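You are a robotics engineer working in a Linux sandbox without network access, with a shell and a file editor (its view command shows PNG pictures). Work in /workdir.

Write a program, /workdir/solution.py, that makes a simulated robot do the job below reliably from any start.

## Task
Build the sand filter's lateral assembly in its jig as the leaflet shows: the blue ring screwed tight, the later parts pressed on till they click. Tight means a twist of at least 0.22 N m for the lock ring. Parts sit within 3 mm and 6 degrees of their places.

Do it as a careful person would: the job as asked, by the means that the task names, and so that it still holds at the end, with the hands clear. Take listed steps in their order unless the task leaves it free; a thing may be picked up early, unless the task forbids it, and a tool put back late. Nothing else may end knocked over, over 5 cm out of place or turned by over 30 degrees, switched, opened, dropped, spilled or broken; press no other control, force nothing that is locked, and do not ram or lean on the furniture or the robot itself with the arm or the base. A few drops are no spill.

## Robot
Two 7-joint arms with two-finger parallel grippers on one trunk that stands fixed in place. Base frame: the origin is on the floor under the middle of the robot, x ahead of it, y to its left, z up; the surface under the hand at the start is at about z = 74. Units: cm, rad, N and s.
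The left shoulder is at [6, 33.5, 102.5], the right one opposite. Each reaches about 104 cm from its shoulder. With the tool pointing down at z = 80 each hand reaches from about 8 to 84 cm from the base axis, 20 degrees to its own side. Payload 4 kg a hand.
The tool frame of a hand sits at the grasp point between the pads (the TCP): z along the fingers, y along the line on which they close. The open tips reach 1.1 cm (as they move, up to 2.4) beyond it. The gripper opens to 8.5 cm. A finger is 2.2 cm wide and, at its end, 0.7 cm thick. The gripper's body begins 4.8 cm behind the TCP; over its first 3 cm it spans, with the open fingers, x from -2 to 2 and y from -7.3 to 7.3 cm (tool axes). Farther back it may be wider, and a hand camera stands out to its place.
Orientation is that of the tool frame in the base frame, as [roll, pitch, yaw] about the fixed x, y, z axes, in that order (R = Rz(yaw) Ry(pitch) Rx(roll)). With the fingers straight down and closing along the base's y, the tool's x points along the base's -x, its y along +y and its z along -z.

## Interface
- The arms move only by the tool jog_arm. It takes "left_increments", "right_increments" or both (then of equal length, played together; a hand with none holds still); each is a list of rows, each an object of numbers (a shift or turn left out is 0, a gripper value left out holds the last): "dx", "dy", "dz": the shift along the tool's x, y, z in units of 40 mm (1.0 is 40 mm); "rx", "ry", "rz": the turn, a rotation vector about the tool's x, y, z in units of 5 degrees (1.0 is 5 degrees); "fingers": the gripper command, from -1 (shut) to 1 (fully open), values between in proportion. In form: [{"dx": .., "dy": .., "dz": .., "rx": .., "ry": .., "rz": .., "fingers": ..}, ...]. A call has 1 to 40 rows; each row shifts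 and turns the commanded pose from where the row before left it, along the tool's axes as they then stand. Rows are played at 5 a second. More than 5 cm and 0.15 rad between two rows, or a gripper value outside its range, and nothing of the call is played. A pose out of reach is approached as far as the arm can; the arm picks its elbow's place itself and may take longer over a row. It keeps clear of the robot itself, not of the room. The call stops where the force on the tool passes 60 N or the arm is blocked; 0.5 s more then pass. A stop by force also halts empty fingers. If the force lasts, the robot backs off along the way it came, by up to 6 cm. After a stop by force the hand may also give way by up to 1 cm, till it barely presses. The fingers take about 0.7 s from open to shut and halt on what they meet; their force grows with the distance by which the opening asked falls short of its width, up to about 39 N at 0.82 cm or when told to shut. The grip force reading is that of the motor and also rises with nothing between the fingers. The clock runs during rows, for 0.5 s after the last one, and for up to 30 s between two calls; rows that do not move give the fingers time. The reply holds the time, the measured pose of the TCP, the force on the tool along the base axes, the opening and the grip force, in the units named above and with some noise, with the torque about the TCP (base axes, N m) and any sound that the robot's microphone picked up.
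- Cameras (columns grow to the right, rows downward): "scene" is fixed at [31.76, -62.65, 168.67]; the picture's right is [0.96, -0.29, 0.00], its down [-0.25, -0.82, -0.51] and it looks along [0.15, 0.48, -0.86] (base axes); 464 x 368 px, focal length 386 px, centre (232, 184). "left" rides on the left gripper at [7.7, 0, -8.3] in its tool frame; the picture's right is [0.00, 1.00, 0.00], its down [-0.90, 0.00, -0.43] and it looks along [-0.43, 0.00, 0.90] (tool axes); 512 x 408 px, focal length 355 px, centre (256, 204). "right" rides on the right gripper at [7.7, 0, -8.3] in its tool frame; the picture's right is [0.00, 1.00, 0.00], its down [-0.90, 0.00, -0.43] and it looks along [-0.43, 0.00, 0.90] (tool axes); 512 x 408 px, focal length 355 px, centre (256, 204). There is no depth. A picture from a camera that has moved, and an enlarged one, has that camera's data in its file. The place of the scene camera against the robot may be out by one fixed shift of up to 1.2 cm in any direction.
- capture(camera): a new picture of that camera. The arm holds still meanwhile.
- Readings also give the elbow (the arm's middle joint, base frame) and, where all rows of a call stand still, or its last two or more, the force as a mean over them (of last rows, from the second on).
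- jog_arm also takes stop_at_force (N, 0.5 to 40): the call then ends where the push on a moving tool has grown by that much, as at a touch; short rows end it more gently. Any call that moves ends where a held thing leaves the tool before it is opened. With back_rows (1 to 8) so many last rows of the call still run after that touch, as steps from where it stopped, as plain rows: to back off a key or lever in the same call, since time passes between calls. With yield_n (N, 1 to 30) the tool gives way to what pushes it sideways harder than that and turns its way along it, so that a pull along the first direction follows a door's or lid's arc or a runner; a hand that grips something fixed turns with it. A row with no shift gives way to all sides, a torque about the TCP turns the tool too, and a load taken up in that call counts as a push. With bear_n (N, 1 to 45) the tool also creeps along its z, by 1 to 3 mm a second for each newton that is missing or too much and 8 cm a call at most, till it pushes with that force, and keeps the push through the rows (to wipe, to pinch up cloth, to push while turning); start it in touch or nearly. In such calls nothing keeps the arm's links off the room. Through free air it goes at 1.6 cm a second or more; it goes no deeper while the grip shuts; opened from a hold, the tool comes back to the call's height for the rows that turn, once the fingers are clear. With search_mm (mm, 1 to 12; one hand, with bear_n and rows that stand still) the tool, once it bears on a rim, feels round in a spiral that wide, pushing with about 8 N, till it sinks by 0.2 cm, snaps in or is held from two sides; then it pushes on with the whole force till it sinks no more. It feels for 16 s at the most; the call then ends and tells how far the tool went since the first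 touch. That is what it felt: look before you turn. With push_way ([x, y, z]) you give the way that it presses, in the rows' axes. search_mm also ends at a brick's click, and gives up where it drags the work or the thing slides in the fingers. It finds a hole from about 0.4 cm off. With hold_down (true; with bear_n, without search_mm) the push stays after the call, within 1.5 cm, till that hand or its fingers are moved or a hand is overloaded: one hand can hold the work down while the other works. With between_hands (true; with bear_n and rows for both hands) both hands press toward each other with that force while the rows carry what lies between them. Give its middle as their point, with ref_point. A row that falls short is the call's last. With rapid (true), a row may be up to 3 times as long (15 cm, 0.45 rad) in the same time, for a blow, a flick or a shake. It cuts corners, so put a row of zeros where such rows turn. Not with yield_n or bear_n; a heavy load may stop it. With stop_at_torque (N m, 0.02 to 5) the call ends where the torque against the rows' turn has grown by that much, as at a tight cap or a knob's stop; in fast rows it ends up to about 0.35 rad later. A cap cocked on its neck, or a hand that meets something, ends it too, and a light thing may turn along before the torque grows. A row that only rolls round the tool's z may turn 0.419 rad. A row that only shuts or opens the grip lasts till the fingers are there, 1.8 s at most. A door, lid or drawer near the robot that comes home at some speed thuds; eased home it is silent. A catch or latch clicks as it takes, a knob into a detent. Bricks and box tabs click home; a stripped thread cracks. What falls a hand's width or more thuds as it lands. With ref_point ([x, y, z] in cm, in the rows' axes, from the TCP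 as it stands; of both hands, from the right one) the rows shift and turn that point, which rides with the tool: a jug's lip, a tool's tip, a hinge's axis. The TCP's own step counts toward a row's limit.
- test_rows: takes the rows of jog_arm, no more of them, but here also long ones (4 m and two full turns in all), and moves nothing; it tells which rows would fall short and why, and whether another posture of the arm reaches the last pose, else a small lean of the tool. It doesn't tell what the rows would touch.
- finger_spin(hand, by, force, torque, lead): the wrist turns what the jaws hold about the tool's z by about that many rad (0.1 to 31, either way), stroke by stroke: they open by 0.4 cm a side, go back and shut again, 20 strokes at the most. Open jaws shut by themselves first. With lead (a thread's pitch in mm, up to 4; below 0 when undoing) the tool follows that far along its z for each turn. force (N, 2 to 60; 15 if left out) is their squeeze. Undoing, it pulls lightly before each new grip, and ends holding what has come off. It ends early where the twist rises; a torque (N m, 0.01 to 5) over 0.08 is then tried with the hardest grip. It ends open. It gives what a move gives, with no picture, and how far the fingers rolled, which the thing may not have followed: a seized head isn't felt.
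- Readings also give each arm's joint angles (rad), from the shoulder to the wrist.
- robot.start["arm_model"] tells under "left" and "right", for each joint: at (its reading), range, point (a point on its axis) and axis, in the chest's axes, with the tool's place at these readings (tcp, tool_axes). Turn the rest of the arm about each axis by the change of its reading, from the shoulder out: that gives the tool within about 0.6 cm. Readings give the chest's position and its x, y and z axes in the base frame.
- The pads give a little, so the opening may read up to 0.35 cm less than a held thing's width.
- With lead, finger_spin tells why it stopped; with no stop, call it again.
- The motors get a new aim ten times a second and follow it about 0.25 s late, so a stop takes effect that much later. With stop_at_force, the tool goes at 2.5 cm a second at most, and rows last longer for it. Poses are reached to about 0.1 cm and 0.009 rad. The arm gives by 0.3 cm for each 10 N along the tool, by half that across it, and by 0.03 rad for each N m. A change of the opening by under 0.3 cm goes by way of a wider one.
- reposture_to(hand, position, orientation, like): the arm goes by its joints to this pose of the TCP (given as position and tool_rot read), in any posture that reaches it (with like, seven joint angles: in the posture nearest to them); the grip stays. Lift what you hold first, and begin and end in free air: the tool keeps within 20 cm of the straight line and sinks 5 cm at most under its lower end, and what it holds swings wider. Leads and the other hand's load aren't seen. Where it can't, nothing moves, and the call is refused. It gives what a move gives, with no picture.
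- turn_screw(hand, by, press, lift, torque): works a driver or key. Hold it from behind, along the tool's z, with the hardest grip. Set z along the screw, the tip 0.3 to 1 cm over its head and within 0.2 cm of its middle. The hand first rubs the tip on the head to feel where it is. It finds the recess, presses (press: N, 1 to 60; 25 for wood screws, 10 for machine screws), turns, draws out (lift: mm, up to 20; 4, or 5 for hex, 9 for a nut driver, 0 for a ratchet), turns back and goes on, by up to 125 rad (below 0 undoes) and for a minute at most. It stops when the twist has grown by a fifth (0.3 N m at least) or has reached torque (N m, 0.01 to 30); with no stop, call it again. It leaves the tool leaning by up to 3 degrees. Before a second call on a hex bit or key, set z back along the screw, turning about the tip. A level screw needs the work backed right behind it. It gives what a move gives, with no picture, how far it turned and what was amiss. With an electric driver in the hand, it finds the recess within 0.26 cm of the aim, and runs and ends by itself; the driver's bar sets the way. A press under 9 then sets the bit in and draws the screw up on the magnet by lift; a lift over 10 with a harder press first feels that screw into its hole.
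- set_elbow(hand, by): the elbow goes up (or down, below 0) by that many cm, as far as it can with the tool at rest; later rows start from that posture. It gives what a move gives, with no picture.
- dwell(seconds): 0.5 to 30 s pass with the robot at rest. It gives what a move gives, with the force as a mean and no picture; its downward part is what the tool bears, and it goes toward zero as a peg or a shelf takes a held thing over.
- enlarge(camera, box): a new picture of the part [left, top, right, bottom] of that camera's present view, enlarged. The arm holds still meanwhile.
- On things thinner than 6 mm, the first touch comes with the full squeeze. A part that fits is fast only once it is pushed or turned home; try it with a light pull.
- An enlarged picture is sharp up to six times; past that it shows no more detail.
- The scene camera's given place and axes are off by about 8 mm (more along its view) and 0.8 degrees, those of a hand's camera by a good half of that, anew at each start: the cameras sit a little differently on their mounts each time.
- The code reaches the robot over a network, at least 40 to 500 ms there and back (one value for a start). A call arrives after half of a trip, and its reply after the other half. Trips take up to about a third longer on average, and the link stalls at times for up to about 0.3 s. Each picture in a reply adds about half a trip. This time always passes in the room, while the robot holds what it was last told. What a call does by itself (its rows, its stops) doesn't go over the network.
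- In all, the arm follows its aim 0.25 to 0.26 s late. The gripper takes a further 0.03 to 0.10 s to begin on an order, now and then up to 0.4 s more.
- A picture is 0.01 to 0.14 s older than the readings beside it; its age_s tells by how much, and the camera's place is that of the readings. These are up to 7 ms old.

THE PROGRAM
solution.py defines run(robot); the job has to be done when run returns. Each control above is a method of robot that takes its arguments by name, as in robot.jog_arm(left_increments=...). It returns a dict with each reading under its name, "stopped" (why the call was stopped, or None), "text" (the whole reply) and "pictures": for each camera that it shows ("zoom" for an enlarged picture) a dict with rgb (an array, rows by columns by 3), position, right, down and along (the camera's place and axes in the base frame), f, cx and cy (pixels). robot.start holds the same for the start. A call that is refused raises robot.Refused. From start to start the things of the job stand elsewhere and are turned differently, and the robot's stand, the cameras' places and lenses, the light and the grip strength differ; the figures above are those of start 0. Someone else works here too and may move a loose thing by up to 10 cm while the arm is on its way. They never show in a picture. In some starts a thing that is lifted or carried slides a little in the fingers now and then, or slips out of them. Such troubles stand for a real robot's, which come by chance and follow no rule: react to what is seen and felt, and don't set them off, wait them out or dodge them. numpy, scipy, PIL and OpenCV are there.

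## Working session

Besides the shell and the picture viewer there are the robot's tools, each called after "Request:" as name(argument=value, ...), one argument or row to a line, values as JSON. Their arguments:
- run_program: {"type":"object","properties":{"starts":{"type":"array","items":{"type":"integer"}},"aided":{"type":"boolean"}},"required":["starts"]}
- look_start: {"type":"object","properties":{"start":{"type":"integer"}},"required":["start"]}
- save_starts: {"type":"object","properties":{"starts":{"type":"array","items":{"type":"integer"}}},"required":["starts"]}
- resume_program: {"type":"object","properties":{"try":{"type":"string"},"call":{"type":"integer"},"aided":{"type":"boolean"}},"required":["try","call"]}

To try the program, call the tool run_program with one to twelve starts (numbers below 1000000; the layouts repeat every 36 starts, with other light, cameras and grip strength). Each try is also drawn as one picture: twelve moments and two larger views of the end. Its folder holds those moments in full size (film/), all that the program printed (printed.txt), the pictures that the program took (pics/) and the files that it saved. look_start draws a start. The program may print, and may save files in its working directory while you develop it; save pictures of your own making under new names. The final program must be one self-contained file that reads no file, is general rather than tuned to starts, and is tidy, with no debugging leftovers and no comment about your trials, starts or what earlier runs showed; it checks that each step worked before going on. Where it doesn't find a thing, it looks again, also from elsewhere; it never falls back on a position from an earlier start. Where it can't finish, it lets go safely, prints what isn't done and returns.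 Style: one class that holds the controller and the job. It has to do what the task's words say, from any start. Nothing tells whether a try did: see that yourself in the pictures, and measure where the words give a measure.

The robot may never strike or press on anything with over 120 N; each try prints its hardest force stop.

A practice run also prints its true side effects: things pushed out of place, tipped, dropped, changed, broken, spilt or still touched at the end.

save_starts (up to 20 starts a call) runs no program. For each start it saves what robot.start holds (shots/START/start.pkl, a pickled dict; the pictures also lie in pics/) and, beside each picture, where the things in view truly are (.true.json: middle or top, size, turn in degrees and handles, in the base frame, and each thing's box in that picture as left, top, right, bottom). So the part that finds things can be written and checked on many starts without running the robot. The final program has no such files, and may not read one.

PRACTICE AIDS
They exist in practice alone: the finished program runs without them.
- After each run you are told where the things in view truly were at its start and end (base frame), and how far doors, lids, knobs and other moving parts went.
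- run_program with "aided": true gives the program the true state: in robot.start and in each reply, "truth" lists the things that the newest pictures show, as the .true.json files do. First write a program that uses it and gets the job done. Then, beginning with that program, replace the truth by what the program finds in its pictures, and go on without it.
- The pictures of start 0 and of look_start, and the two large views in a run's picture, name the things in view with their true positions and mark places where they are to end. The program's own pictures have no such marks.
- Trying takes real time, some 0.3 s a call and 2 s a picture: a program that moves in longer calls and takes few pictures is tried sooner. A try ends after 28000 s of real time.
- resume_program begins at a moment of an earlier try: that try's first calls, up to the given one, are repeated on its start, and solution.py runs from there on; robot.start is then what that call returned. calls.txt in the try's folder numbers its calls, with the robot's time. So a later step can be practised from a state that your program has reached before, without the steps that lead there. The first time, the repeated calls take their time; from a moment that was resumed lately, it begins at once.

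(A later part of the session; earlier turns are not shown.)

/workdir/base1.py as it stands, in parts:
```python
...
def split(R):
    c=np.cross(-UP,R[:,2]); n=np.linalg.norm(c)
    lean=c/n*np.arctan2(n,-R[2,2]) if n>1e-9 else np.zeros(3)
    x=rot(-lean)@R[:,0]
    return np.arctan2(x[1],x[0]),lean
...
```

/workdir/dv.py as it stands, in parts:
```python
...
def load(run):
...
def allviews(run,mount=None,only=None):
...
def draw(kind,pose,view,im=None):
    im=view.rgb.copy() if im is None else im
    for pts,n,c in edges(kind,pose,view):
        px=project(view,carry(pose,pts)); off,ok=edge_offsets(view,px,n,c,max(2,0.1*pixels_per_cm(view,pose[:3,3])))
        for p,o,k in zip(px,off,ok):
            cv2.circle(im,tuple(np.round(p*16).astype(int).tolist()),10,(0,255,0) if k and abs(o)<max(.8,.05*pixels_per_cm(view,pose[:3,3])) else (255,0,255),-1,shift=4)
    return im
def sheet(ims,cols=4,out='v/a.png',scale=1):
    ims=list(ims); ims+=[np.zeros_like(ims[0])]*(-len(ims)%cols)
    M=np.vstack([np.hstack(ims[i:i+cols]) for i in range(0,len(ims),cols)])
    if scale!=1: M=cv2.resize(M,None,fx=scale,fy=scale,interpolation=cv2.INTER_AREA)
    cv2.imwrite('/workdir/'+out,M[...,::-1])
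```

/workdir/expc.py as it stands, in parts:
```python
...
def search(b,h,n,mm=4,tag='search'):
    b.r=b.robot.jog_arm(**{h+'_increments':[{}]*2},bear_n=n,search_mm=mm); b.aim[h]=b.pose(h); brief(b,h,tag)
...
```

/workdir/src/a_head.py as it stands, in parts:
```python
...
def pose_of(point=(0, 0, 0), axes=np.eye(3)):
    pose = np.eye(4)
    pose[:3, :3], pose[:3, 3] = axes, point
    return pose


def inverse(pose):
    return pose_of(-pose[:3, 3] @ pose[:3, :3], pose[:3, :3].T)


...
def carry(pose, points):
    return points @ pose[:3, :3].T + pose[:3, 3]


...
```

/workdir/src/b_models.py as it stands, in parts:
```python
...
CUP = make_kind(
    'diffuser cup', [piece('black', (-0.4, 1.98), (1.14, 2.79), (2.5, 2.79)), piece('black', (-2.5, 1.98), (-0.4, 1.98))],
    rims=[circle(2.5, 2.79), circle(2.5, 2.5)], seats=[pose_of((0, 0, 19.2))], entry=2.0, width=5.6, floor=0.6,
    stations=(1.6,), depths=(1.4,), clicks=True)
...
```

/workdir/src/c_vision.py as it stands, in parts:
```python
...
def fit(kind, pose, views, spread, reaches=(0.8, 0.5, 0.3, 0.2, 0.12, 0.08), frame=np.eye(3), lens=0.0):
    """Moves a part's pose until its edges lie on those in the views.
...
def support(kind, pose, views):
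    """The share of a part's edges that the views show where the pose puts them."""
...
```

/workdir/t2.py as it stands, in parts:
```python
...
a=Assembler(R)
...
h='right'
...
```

View /workdir/runs/017_start0/film.png

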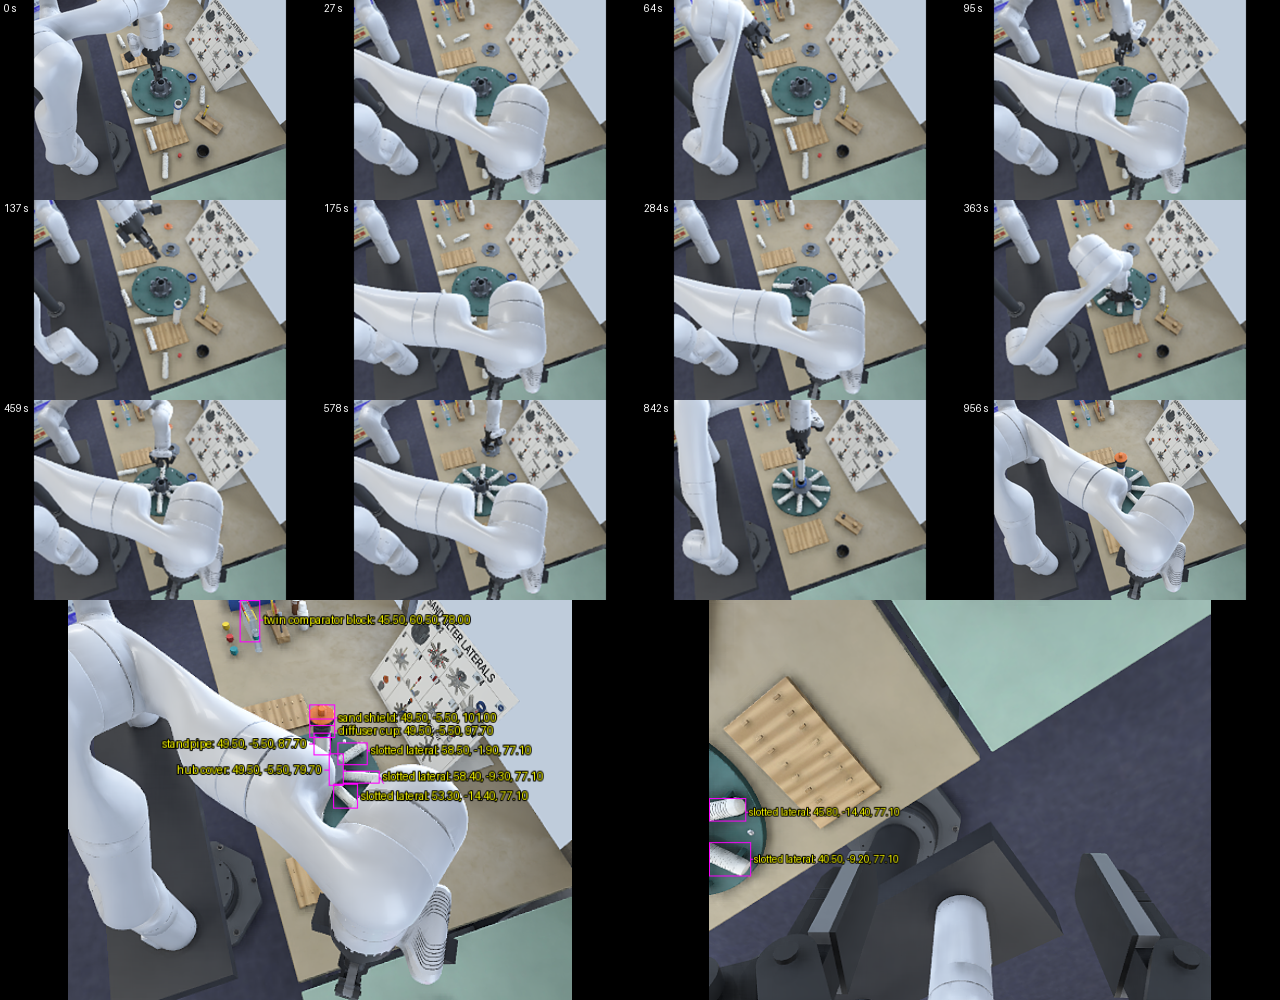

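```bash
cd /workdir && cat > lg.py <<'E'
import sys,glob,re
# lg.py run_start [from_call [to_call]] [-v]
v='-v' in sys.argv; a=[x for x in sys.argv[1:] if x!='-v']
f=glob.glob(f'runs/{a[0]}*/dev.txt')[0]; lo=int(a[1]) if len(a)>1 else 0; hi=int(a[2]) if len(a)>2 else 1e9; last=None; n=0
for l in open(f):
    m=re.match(r'\[ *(\d+)',l)
    if m: n=int(m.group(1))
    if not lo<=n<=hi: continue
    l=re.sub(r"(left|right) joints allow a turn about the tool's z of: \[[^\]]*\] \|?",'',l.rstrip())
    l=re.sub(r"stopped in row (\d+) \(\w+ hand\): the force on the tool changed by as much.*",r'touch@\1',l).replace('tool went since the first touch','went').replace('jog_arm','')
    l=re.sub(r' +',' ',l).replace('0.','.')
    if l==last: continue
    last=l
    if not v:
        if re.search(r'obs (\.\d+) .*lk (\.[6-9]|1)',l) or re.search(r'hold \.[0-2].*lk (\.[7-9]|1)',l) or 'took True' in l or 'sits True' in l or 'lower True' in l or 'PUT True' in l or re.search(r'~ (heard: snap \| )?touch@',l): continue
    print(l[:230])
E
python3 lg.py 017_start1; python3 lg.py 017_start5 220; python3 lg.py 017_start7 | head -20
```

```text
[ 0 0] SURVEY
[ 30 75] cal right True (54.51,4.56,78.45) 179.97 (.18,.09,.20)
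[ 43 114] cal left True (54.53,4.60,78.43) -179.96 (.19,.08,.40)
[ 47 124] inspect sand shield True was .79 (41.24,45.49,75.45) (-.00,.00,1.00) lk .95 err(.04,.09,.05)
[ 52 140] inspect diffuser cup True was .54 (58.79,-35.09,76.50) (.00,-.00,1.00) lk .88 .07 err(-.01,.01,-.00)
[ 56 157] inspect standpipe True was .76 (66.63,-32.53,83.55) (-.00,-.00,1.00) lk .84 .59 err(.03,.07,.05)
[ 60 165] inspect bleed screen True was .74 (73.26,-32.79,75.30) (.00,-.00,1.00) lk .92 err(.06,.01,.00)
[ 64 175] inspect air bleed tube True was .69 (68.68,-17.97,82.15) (.01,-.04,1.00) lk .73 .77 .54 err(-.02,.23,.15)
[ 69 188] inspect hub cover True was .84 (68.93,28.85,74.92) (-.00,.00,1.00) lk .96 .84 .84 .84 .83 .83 .84 .84 err(.03,.05,.02)
[ 69 188] stock shie(41,45,75.4) cup(59,-35,76.5) stan(67,-33,83.5) scre(73,-33,75.3) tube(69,-18,82.1) ring(51,44,74.8) cove(69,29,74.9) late(46,-34,75.3) late(42,-13,75.8) late(56,-21,76.2) late(65,46,75.2) late(40,19,75.3) late
[ 69 188] TAKE lateral right (36.65,4.08,75.29) cost 2.6 tilt 8/0 -> (3.72,8.99,-1.40)
[ 85 248] sits False (-.34,-.44,-.06) 3.6
[ 89 257] inspect lateral True was .89 (5.62,-4.47,77.15) (-.40,-.92,-.01) lk .92 .73 err(.02,.03,.05)
[ 89 257] TAKE lateral left (64.85,46.18,75.17) cost 1.3 tilt 1/0 -> (8.99,3.72,-1.40)
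[105 297] TAKE lateral right (4.17,19.36,75.28) cost .9 tilt 1/0 -> (8.99,-3.72,-1.40)
[121 340] TAKE lateral right (55.73,-2.95,76.16) cost .9 tilt 1/0 -> (-3.72,8.99,-1.40)
[136 370] TAKE lateral right (46.42,-33.71,75.29) cost 1.6 tilt 8/0 -> (-8.99,3.72,-1.40)
[141 388] took False w 3.94
[141 388] TAKE lateral right (46.33,-33.76,75.06) cost 1.5 tilt 3/0 -> (-8.99,3.72,-1.40)
[156 422] TAKE lateral left (41.15,28.91,76.16) cost 1.4 tilt 1/0 -> (-8.99,-3.72,-1.40)
[170 461] TAKE lateral left (42.37,-13.12,75.84) cost 1.4 tilt 10/0 -> (-3.72,-8.99,-1.40)
[172 466] obs None (42.37,-13.12,75.84) lk -.03 err(2.97,-.32,.64)
[172 466] FIND_AGAIN lateral (42.37,-13.12,75.84)
[176 476] stock shie(41,45,75.4) cup(59,-35,76.5) stan(67,-33,83.5) scre(73,-33,75.3) tube(69,-18,82.1) ring(51,44,74.8) cove(69,29,74.9) late(72,-8,75.3) late(39,-13,75.3)
[176 476] took False w 8.52
[176 476] TAKE lateral right (71.89,-7.81,75.27) cost 1.9 tilt 14/15 -> (-3.72,-8.99,-1.40)
[190 517] TAKE lateral left (39.44,-12.73,75.32) cost 1.7 tilt 8/0 -> (3.72,-8.99,-1.40)
[206 558] ~ search the left went: [.12, -.04, -.13]
[209 579] TAKE hub cover left (68.93,28.85,74.92) cost 1.8 tilt 0/0 -> (.00,.00,1.20)
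[226 609] TAKE lock ring left (51.09,43.97,74.77) cost .4 tilt 1/0 -> (.00,.00,3.80)
[242 647] ~ finger_spin fingers rolled: 15.882 | strokes: 6
[248 726] inspect lock ring True was .89 (54.54,4.58,81.51) (.00,-.00,1.00) lk 1.00 err(.04,.08,.01)
[251 734] ~ finger_spin fingers rolled: 2.985 | strokes: 3 | stopped: the twist at the wrist rose to the torque asked for
[256 765] inspect lock ring True was .89 (54.53,4.59,81.37) (-.00,.00,1.00) lk .99 err(.03,.09,-.03)
[256 765] TIGHTEN True
[256 765] TAKE air bleed tube right (68.68,-17.97,82.15) cost .3 tilt 2/0 -> (3.70,.00,4.90)
[265 789] hold .49 (-.33,-.02,5.88) (.04,.01,-1.00) lk .66 .61 .41 .49 .24 .44 .71 .41 .48 .19 err(-.10,.07,.11)
[267 790] hold .09 (-.28,.02,5.89) (.04,.00,-1.00) lk .66 .65 .37 .42 .27 .70 .68 .51 .46 .21 err(-.05,.05,.07)
[272 801] TAKE standpipe right (66.63,-32.53,83.55) cost 4.4 tilt 20/20 -> (-26.19,3.37,5.00)
[284 824] hold .08 (-2.44,-.05,9.86) (.31,.00,-.95) lk .65 .15 .11 .19 -.03 .13 -.20 .04 .40 .01 err(.02,.02,.09)
[289 833] TAKE bleed screen right (73.26,-32.79,75.30) cost 1.4 tilt 10/10 -> (3.70,.00,11.70)
[302 862] TAKE standpipe right (8.62,-25.76,83.61) cost 1.2 tilt 20/20 -> (.00,.00,9.20)
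[311 876] took False w 4.48
[311 876] TAKE standpipe right (8.64,-25.81,83.57) cost 1.7 tilt 20/20 -> (.00,.00,9.20)
[322 904] ~ search the right went: [.06, .08, -.2] | heard: snap | stopped in row 2 (right hand): it sank and bears again, or is held from two sides; the commanded pose is now the me
[325 910] TAKE diffuser cup right (58.79,-35.09,76.50) cost .6 tilt 0/0 -> (.00,.00,19.20)
[332 924] ~ heard: thud | stopped in row 19 (right hand): the held thing left the tool; the commanded pose is now the measured one
[332 929] TRAVEL SHORT (55.28,-3.95,104.64) (54.53,4.55,104.74) [.257, .75, -.695, .887, .445, 1.634, -.674]
[332 929] FIND_AGAIN diffuser cup (55.25,-3.95,102.05)
[340 944] inspect diffuser cup False was .36 (59.19,-22.70,76.78) (.49,.85,-.17) lk .19 .10 err(-.01,-.50,-.02)
[344 951] inspect diffuser cup False was .35 (59.30,-22.21,76.87) (-.94,.33,-.01) lk .28 .10 err(.10,-.01,.07)
[344 951] stock shie(41,45,75.4)
[344 951] SURVEY
[367 1002] inspect diffuser cup False was .40 (105.60,41.40,76.55) (.17,.98,.11) lk .00 .00 err(46.40,63.60,-.25)
[371 1008] inspect diffuser cup False was .34 (102.92,41.79,77.79) (.73,.68,-.06) lk .00 .00 err(43.72,63.99,.99)
[375 1015] inspect diffuser cup False was .33 (104.19,39.60,77.37) (.72,.69,.00) lk .00 .00 err(44.99,61.80,.57)
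[380 1028] inspect diffuser cup False was .29 (59.37,-22.22,76.88) (-.94,.33,-.07) lk .26 .09 err(.17,-.02,.08)
[380 1028] stock shie(41,45,75.4)
[380 1028] PUT False
[380 1028] SURVEY
[402 1078] inspect diffuser cup False was .35 (59.47,-22.50,76.86) (-.23,.97,.01) lk .21 .07 err(.27,-.30,.06)
[406 1085] inspect diffuser cup False was .28 (59.73,-22.44,76.84) (-.96,.26,-.06) lk .20 .05 err(.53,-.24,.04)
[406 1085] stock shie(41,45,75.4)
[406 1085] SURVEY
[429 1141] inspect diffuser cup False was .40 (102.12,37.74,77.47) (-.99,.10,-.07) lk .01 .00 err(42.92,59.94,.67)
[433 1147] inspect diffuser cup False was .38 (102.17,34.88,77.21) (-.11,.99,-.02) lk .01 .01 err(42.97,57.08,.41)
[438 1161] inspect diffuser cup False was .34 (59.54,-22.67,76.74) (-.20,.98,.05) lk .22 .05 err(.34,-.47,-.06)
[442 1168] inspect diffuser cup False was .30 (59.73,-22.43,76.91) (-.97,.26,-.03) lk .22 .05 err(.53,-.23,.11)
[442 1168] stock shie(41,45,75.4)
[442 1168] SURVEY
[464 1219] inspect diffuser cup False was .33 (59.26,-22.92,76.35) (.48,.88,.04) lk .20 .07 err(.06,-.72,-.45)
[469 1232] inspect diffuser cup False was .27 (104.02,4.23,77.33) (.84,.53,-.14) lk .00 .00 err(44.82,62.43,.53)
[469 1232] stock shie(41,45,75.4)
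[469 1232] SURVEY
[490 1281] inspect diffuser cup False was .36 (59.48,-22.50,76.91) (-.23,.97,.02) lk .18 .08 err(.28,-.30,.11)
[494 1288] inspect diffuser cup False was .27 (59.66,-22.42,76.93) (-.96,.26,.03) lk .21 .05 err(.46,-.22,.13)
[494 1288] stock shie(41,45,75.4)
[494 1288] SURVEY
[517 1344] inspect diffuser cup False was .43 (101.64,35.48,75.66) (-.27,-.96,.11) lk .00 .01 err(42.44,57.68,-1.14)
[522 1358] inspect diffuser cup False was .40 (58.87,-22.74,76.66) (-.73,.68,.00) lk .36 .20 err(-.33,-.54,-.14)
[526 1365] inspect diffuser cup False was .30 (59.20,-22.90,76.43) (.47,.88,.04) lk .18 .06 err(-.00,-.70,-.37)
[530 1371] inspect diffuser cup False was .27 (59.48,-22.30,76.88) (-.95,.31,-.07) lk .25 .08 err(.28,-.10,.08)
[530 1371] stock shie(41,45,75.4)
[530 1371] SURVEY
[553 1425] inspect diffuser cup False was .35 (105.81,43.44,76.42) (-.96,.00,-.30) lk .00 .00 err(46.61,65.64,-.38)
[557 1432] inspect diffuser cup False was .32 (105.69,41.29,76.24) (.19,.98,.07) lk .00 .00 err(46.49,63.49,-.56)
[561 1439] inspect diffuser cup False was .30 (103.30,42.05,77.23) (-.74,-.67,-.06) lk -.00 .00 err(44.10,64.25,.43)
[566 1452] inspect diffuser cup False was .29 (59.11,-22.69,76.05) (.51,.86,-.04) lk .16 .11 err(-.09,-.49,-.75)
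[566 1452] stock shie(41,45,75.4)
[566 1452] SURVEY
[588 1502] inspect diffuser cup True was .41 (59.17,-22.13,76.86) (.67,-.74,-.01) lk .91 .15 err(-.03,.07,.06)
[588 1502] stock shie(41,45,75.4) cup(59,-22,76.9)
[588 1502] TAKE diffuser cup right (59.17,-22.13,76.86) cost 2.9 tilt 30/60 -> (.00,.00,19.20)
[589 1512] TRAVEL SHORT (6.93,-26.90,11.59) (62.12,-25.36,81.59) [-.227, .915, -.731, .431, .138, 2.051, -.892]
[589 1512] took False w 6.91
[589 1512] TAKE diffuser cup right (59.17,-22.13,76.86) cost 3.2 tilt 30/60 -> (.00,.00,19.20)
[590 1514] TRAVEL SHORT (61.08,-26.79,11.67) (62.12,-25.36,81.59) [-.19, .888, -.492, .435, -.054, 2.046, -.564]
[590 1514] took False w 6.91
[591 1515] TRAVEL SHORT (6.85,-26.81,111.18) (37.98,-55.54,114.48) [-.206, .89, -.579, .429, .01, 2.053, -.59]
[225 606] TAKE lock ring left (54.46,48.18,74.80) cost .5 tilt 1/0 -> (.00,.00,3.80)
[241 639] ~ finger_spin fingers rolled: 16.057 | strokes: 6
[243 706] Traceback (most recent call last):
 File "solution.py", line 1375, in run
 try: a.run()
 ~~~~~^^
 File "solution.py", line 1298, in run
 undone = self.build()
 File "solution.py", line 1293, in build
 if self.open_seats(kind) or kind is RING and not self.tighten(self.seated[-1]):
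 ~~~~~~~~~~~~^^^^^^^^^^^^^^^^^
 File "solution.py", line 1345, in w
 _S.score=[]; r=fn(self,*a,**k)
 ~~^^^^^^^^^^^^^
 File "solution.py", line 1259, in tighten
 if self.inspect(ring) and tight and self.sits(ring, end):
 ~~~~~~~~~~~~^^^^^^
 File "solution.py", line 1345, in w
 _S.score=[]; r=fn(self,*a,**k)
 ~~^^^^^^^^^^^^^
 File "solution.py", line 962, in inspect
 views = self.look_around(part.pose[:3, 3], max(kind.half_length, kind.radius) + 3)
 File "solution.py", line 930, in look_around
 self.travel(hand, self.vantage(hand, point, 46, 0, .4, sway), 8.5)
 ~~~~~~~~~~~^^^^^^^^^^^^^^^^^^^^^^^^^^^^^^^^^^^^^^^^^^^^^^^^^^^^^^^^
 File "solution.py", line 1345, in w
 _S.score=[]; r=fn(self,*a,**k)
 ~~^^^^^^^^^^^^^
 File "solution.py", line 876, in travel
 return self.play(hand, way, opening) and gap(self.tool(hand), goal) < 1
 ~~~~~~~~~^^^^^^^^^^^^^^^^^^^^
 File "solution.py", line 847, in play
 self.reply = self.robot.(**{hand + '_increments': rows}, **options)
 ~~~~~~~~~~~~~~~~~~^^^^^^^^^^^^^^^^^^^^^^^^^^^^^^^^^^^^^^^^^^^
 File "solution.py", line 1320, in call
 try: r=fn(**kw)
 ~~^^^^^^
 return self._answer()
 ~~~~~~~~~~~~^^
Refused: row 1 steps farther than a row can; nothing moved

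[ 0 0] SURVEY
[ 30 72] cal right True (49.52,-5.56,78.43) -179.88 (-.03,.42,.25)
[ 43 110] cal left True (49.48,-5.59,78.43) -179.83 (.07,-.22,1.01)
[ 48 129] inspect diffuser cup True was .79 (6.61,-46.62,76.49) (.00,-.00,1.00) lk .89 .06 err(.01,-.12,-.01)
[ 50 142] Traceback (most recent call last):
 File "solution.py", line 1375, in run
 try: a.run()
 ~~~~~^^
 File "solution.py", line 1298, in run
 undone = self.build()
 File "solution.py", line 1286, in build
 if not self.get_bearings():
 ~~~~~~~~~~~~~~~~~^^
 File "solution.py", line 1010, in get_bearings
 self.map_all(views)
 ~~~~~~~~~~~~^^^^^^^
 File "solution.py", line 983, in map_all
 self.take_stock(views)
 ~~~~~~~~~~~~~~~^^^^^^^
 File "solution.py", line 1345, in w
```

```bash
cd /workdir && sed -i "s/.replace('0.','.')/; l=re.sub(r'(?<![0-9])0\\\\.','.',l)/" lg.py && python3 lg.py 017_start1 136 143 -v; python3 lg.py 017_start1 302 313 -v; python3 - <<'E'
from dv import *
d,L=load('017_start1')
for n,name,kw,r in L:
    if n in (589,590): print(n,len(kw.get('right_increments',[])),[l for l in r['text'].split('\n') if not l.startswith(('left_','chest','right_p','right_t','right_g'))])
c=pickle.load(open('runs/017_start0/cal.pkl','rb'))
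V=allviews('017_start0',c['mount'],only={274,292,316,320,322,327,329,339,102})
sheet([v.rgb for v in V],3,scale=1)
E
```

```text
[136 370] obs .65 (58.26,-4.73,77.06) lk .82 err(.16,-.23,-.04)
[136 370] sits True (-.01,-.34,.03) 2.9
[136 370] PUT True
[136 370] TAKE lateral right (46.42,-33.71,75.29) cost 1.6 tilt 8/0 -> (-8.99,3.72,-1.40)
[138 382] obs .12 (46.35,-33.78,75.31) lk .98 err(-.05,.02,.11)
[140 385] obs .65 (46.33,-33.76,75.06) lk .84 err(-.07,.04,-.14)
[141 388] took False w 3.94
[141 388] TAKE lateral right (46.33,-33.76,75.06) cost 1.5 tilt 3/0 -> (-8.99,3.72,-1.40)
[143 397] obs .74 (46.44,-33.76,75.33) lk 1.00 err(.04,.04,.13)
[302 862] obs .2 (50.83,4.41,90.29) lk .91 err(.03,.01,.09)
[302 862] sits True (-.01,-.18,.16) .4
[302 862] PUT True
[302 862] TAKE standpipe right (80.62,-25.76,83.61) cost 1.2 tilt 20/20 -> (.00,.00,9.20)
[304 867] obs .49 (80.39,-25.84,83.61) lk .94 err(-.21,-.04,.11)
[306 869] obs .16 (80.34,-25.79,83.63) lk .91 err(-.26,.01,.13)
[308 870] obs .11 (80.34,-25.83,83.61) lk .90 err(-.26,-.03,.11)
[310 874] obs .61 (80.64,-25.81,83.57) lk .74 err(.04,-.01,.07)
[311 876] took False w 4.48
[311 876] TAKE standpipe right (80.64,-25.81,83.57) cost 1.7 tilt 20/20 -> (.00,.00,9.20)
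[313 883] obs .15 (80.58,-25.79,83.49) lk .90 err(-.02,.01,-.01)
589 26 ['clock: 1511.7', 'right_wrist_force: [1.2, -0.5, 0.7]', 'right_joint angles: [-0.227, 0.915, -0.731, 0.431, 0.138, 2.051, -0.892]', 'right_elbow: [37.86, -41.1, 128.67]', 'right hand out of reach, approached as far as the arm can: row 12 (row 12: joint 6 at its end (1 is at the shoulder); short by 0.3 cm and 0.035 rad)', "right joints allow a turn about the tool's z of: [2.269, -4.014]"]
590 35 ['clock: 1513.6', 'right_wrist_force: [-0.7, -0.1, -0.3]', 'right_joint angles: [-0.19, 0.888, -0.492, 0.435, -0.054, 2.046, -0.564]', 'right_elbow: [37.9, -39.67, 129.3]', 'right hand out of reach, approached as far as the arm can: row 4 (row 4: joint 6 at its end (1 is at the shoulder); short by 0.1 cm and 0.14 rad)', "right joints allow a turn about the tool's z of: [2.443, -3.665]"]
```

View /workdir/v/a.png

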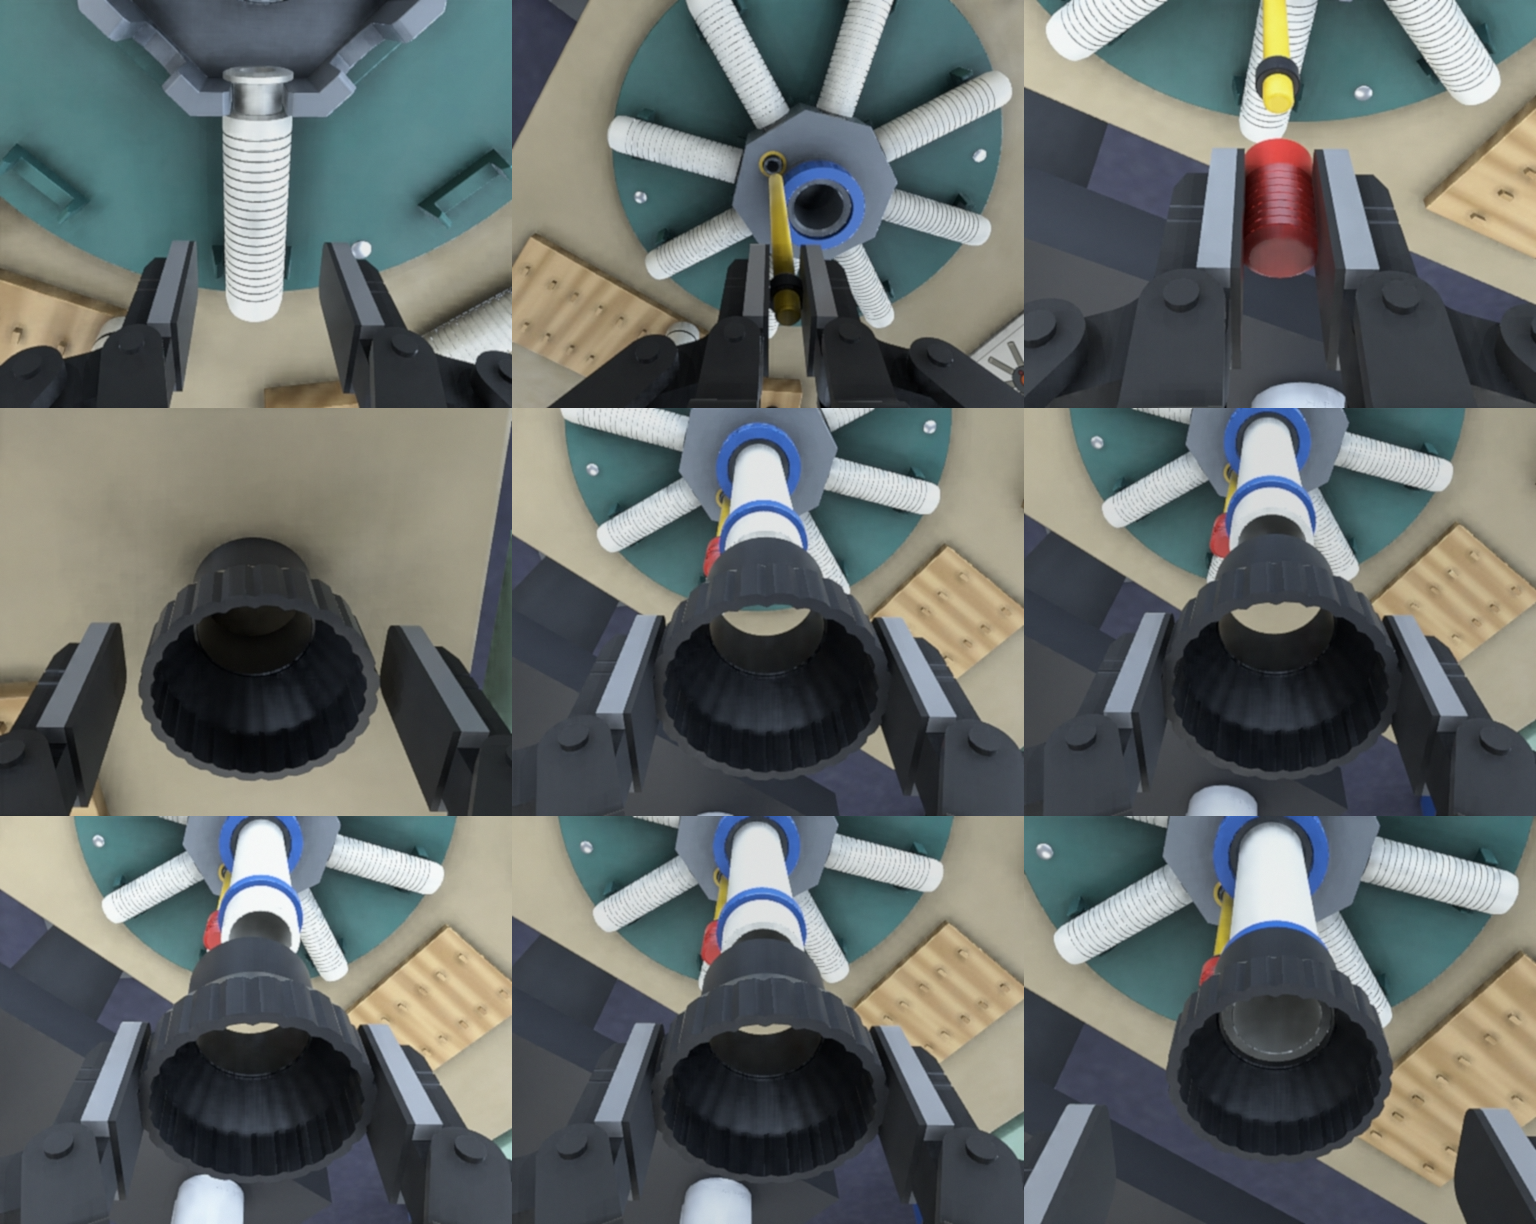

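```bash
cd /workdir && python3 - <<'E'
from dv import *
c=pickle.load(open('runs/017_start0/cal.pkl','rb'))
V={v.n:v for v in allviews('017_start0',c['mount'],only={314,316,320,322,327,329})}
ims=[]
P=pose_of((56.3,-44.21,76.48)); hold=inverse(V[316].tool)@P; print(hold)
for n in (316,320,322,327):
    v=V[n]; T=v.tool
    p=fit(CUP,T@hold,[v],np.array([.5,.1,.5,.02,.15,.02]),frame=T[:3,:3]); h=inverse(T)@p
    print(n,h[:3,3],h[:3,2],carry(h,np.array([0,0,-2.5])),round(support(CUP,p,[v]),2),round(support(CUP,T@hold,[v]),2))
    g=lambda im:(255*(im/255.)**.6).astype(np.uint8)
    ims+=[cv2.resize(draw(CUP,q,v,g(v.rgb))[110:400,110:410],None,fx=1.6,fy=1.6) for q in (T@hold,p)]
sheet(ims,4)
E
```

```text
[[ 0.995 -0.096  0.005 -0.049]
 [-0.096 -0.995 -0.003  0.05 ]
 [ 0.005  0.002 -1.     2.53 ]
 [ 0.     0.     0.     1.   ]]
316 [-0.046  0.054  2.529] [ 0.005 -0.002 -1.   ] [-0.058  0.059  5.029] 0.86 0.86
320 [0.01  0.076 2.713] [-0.038 -0.006 -0.999] [0.104 0.091 5.211] 0.59 0.73
322 [0.037 0.058 2.668] [-0.043 -0.006 -0.999] [0.145 0.073 5.166] 0.54 0.78
327 [0.033 0.039 2.54 ] [-0.084  0.003 -0.996] [0.243 0.032 5.031] 0.83 0.35
```

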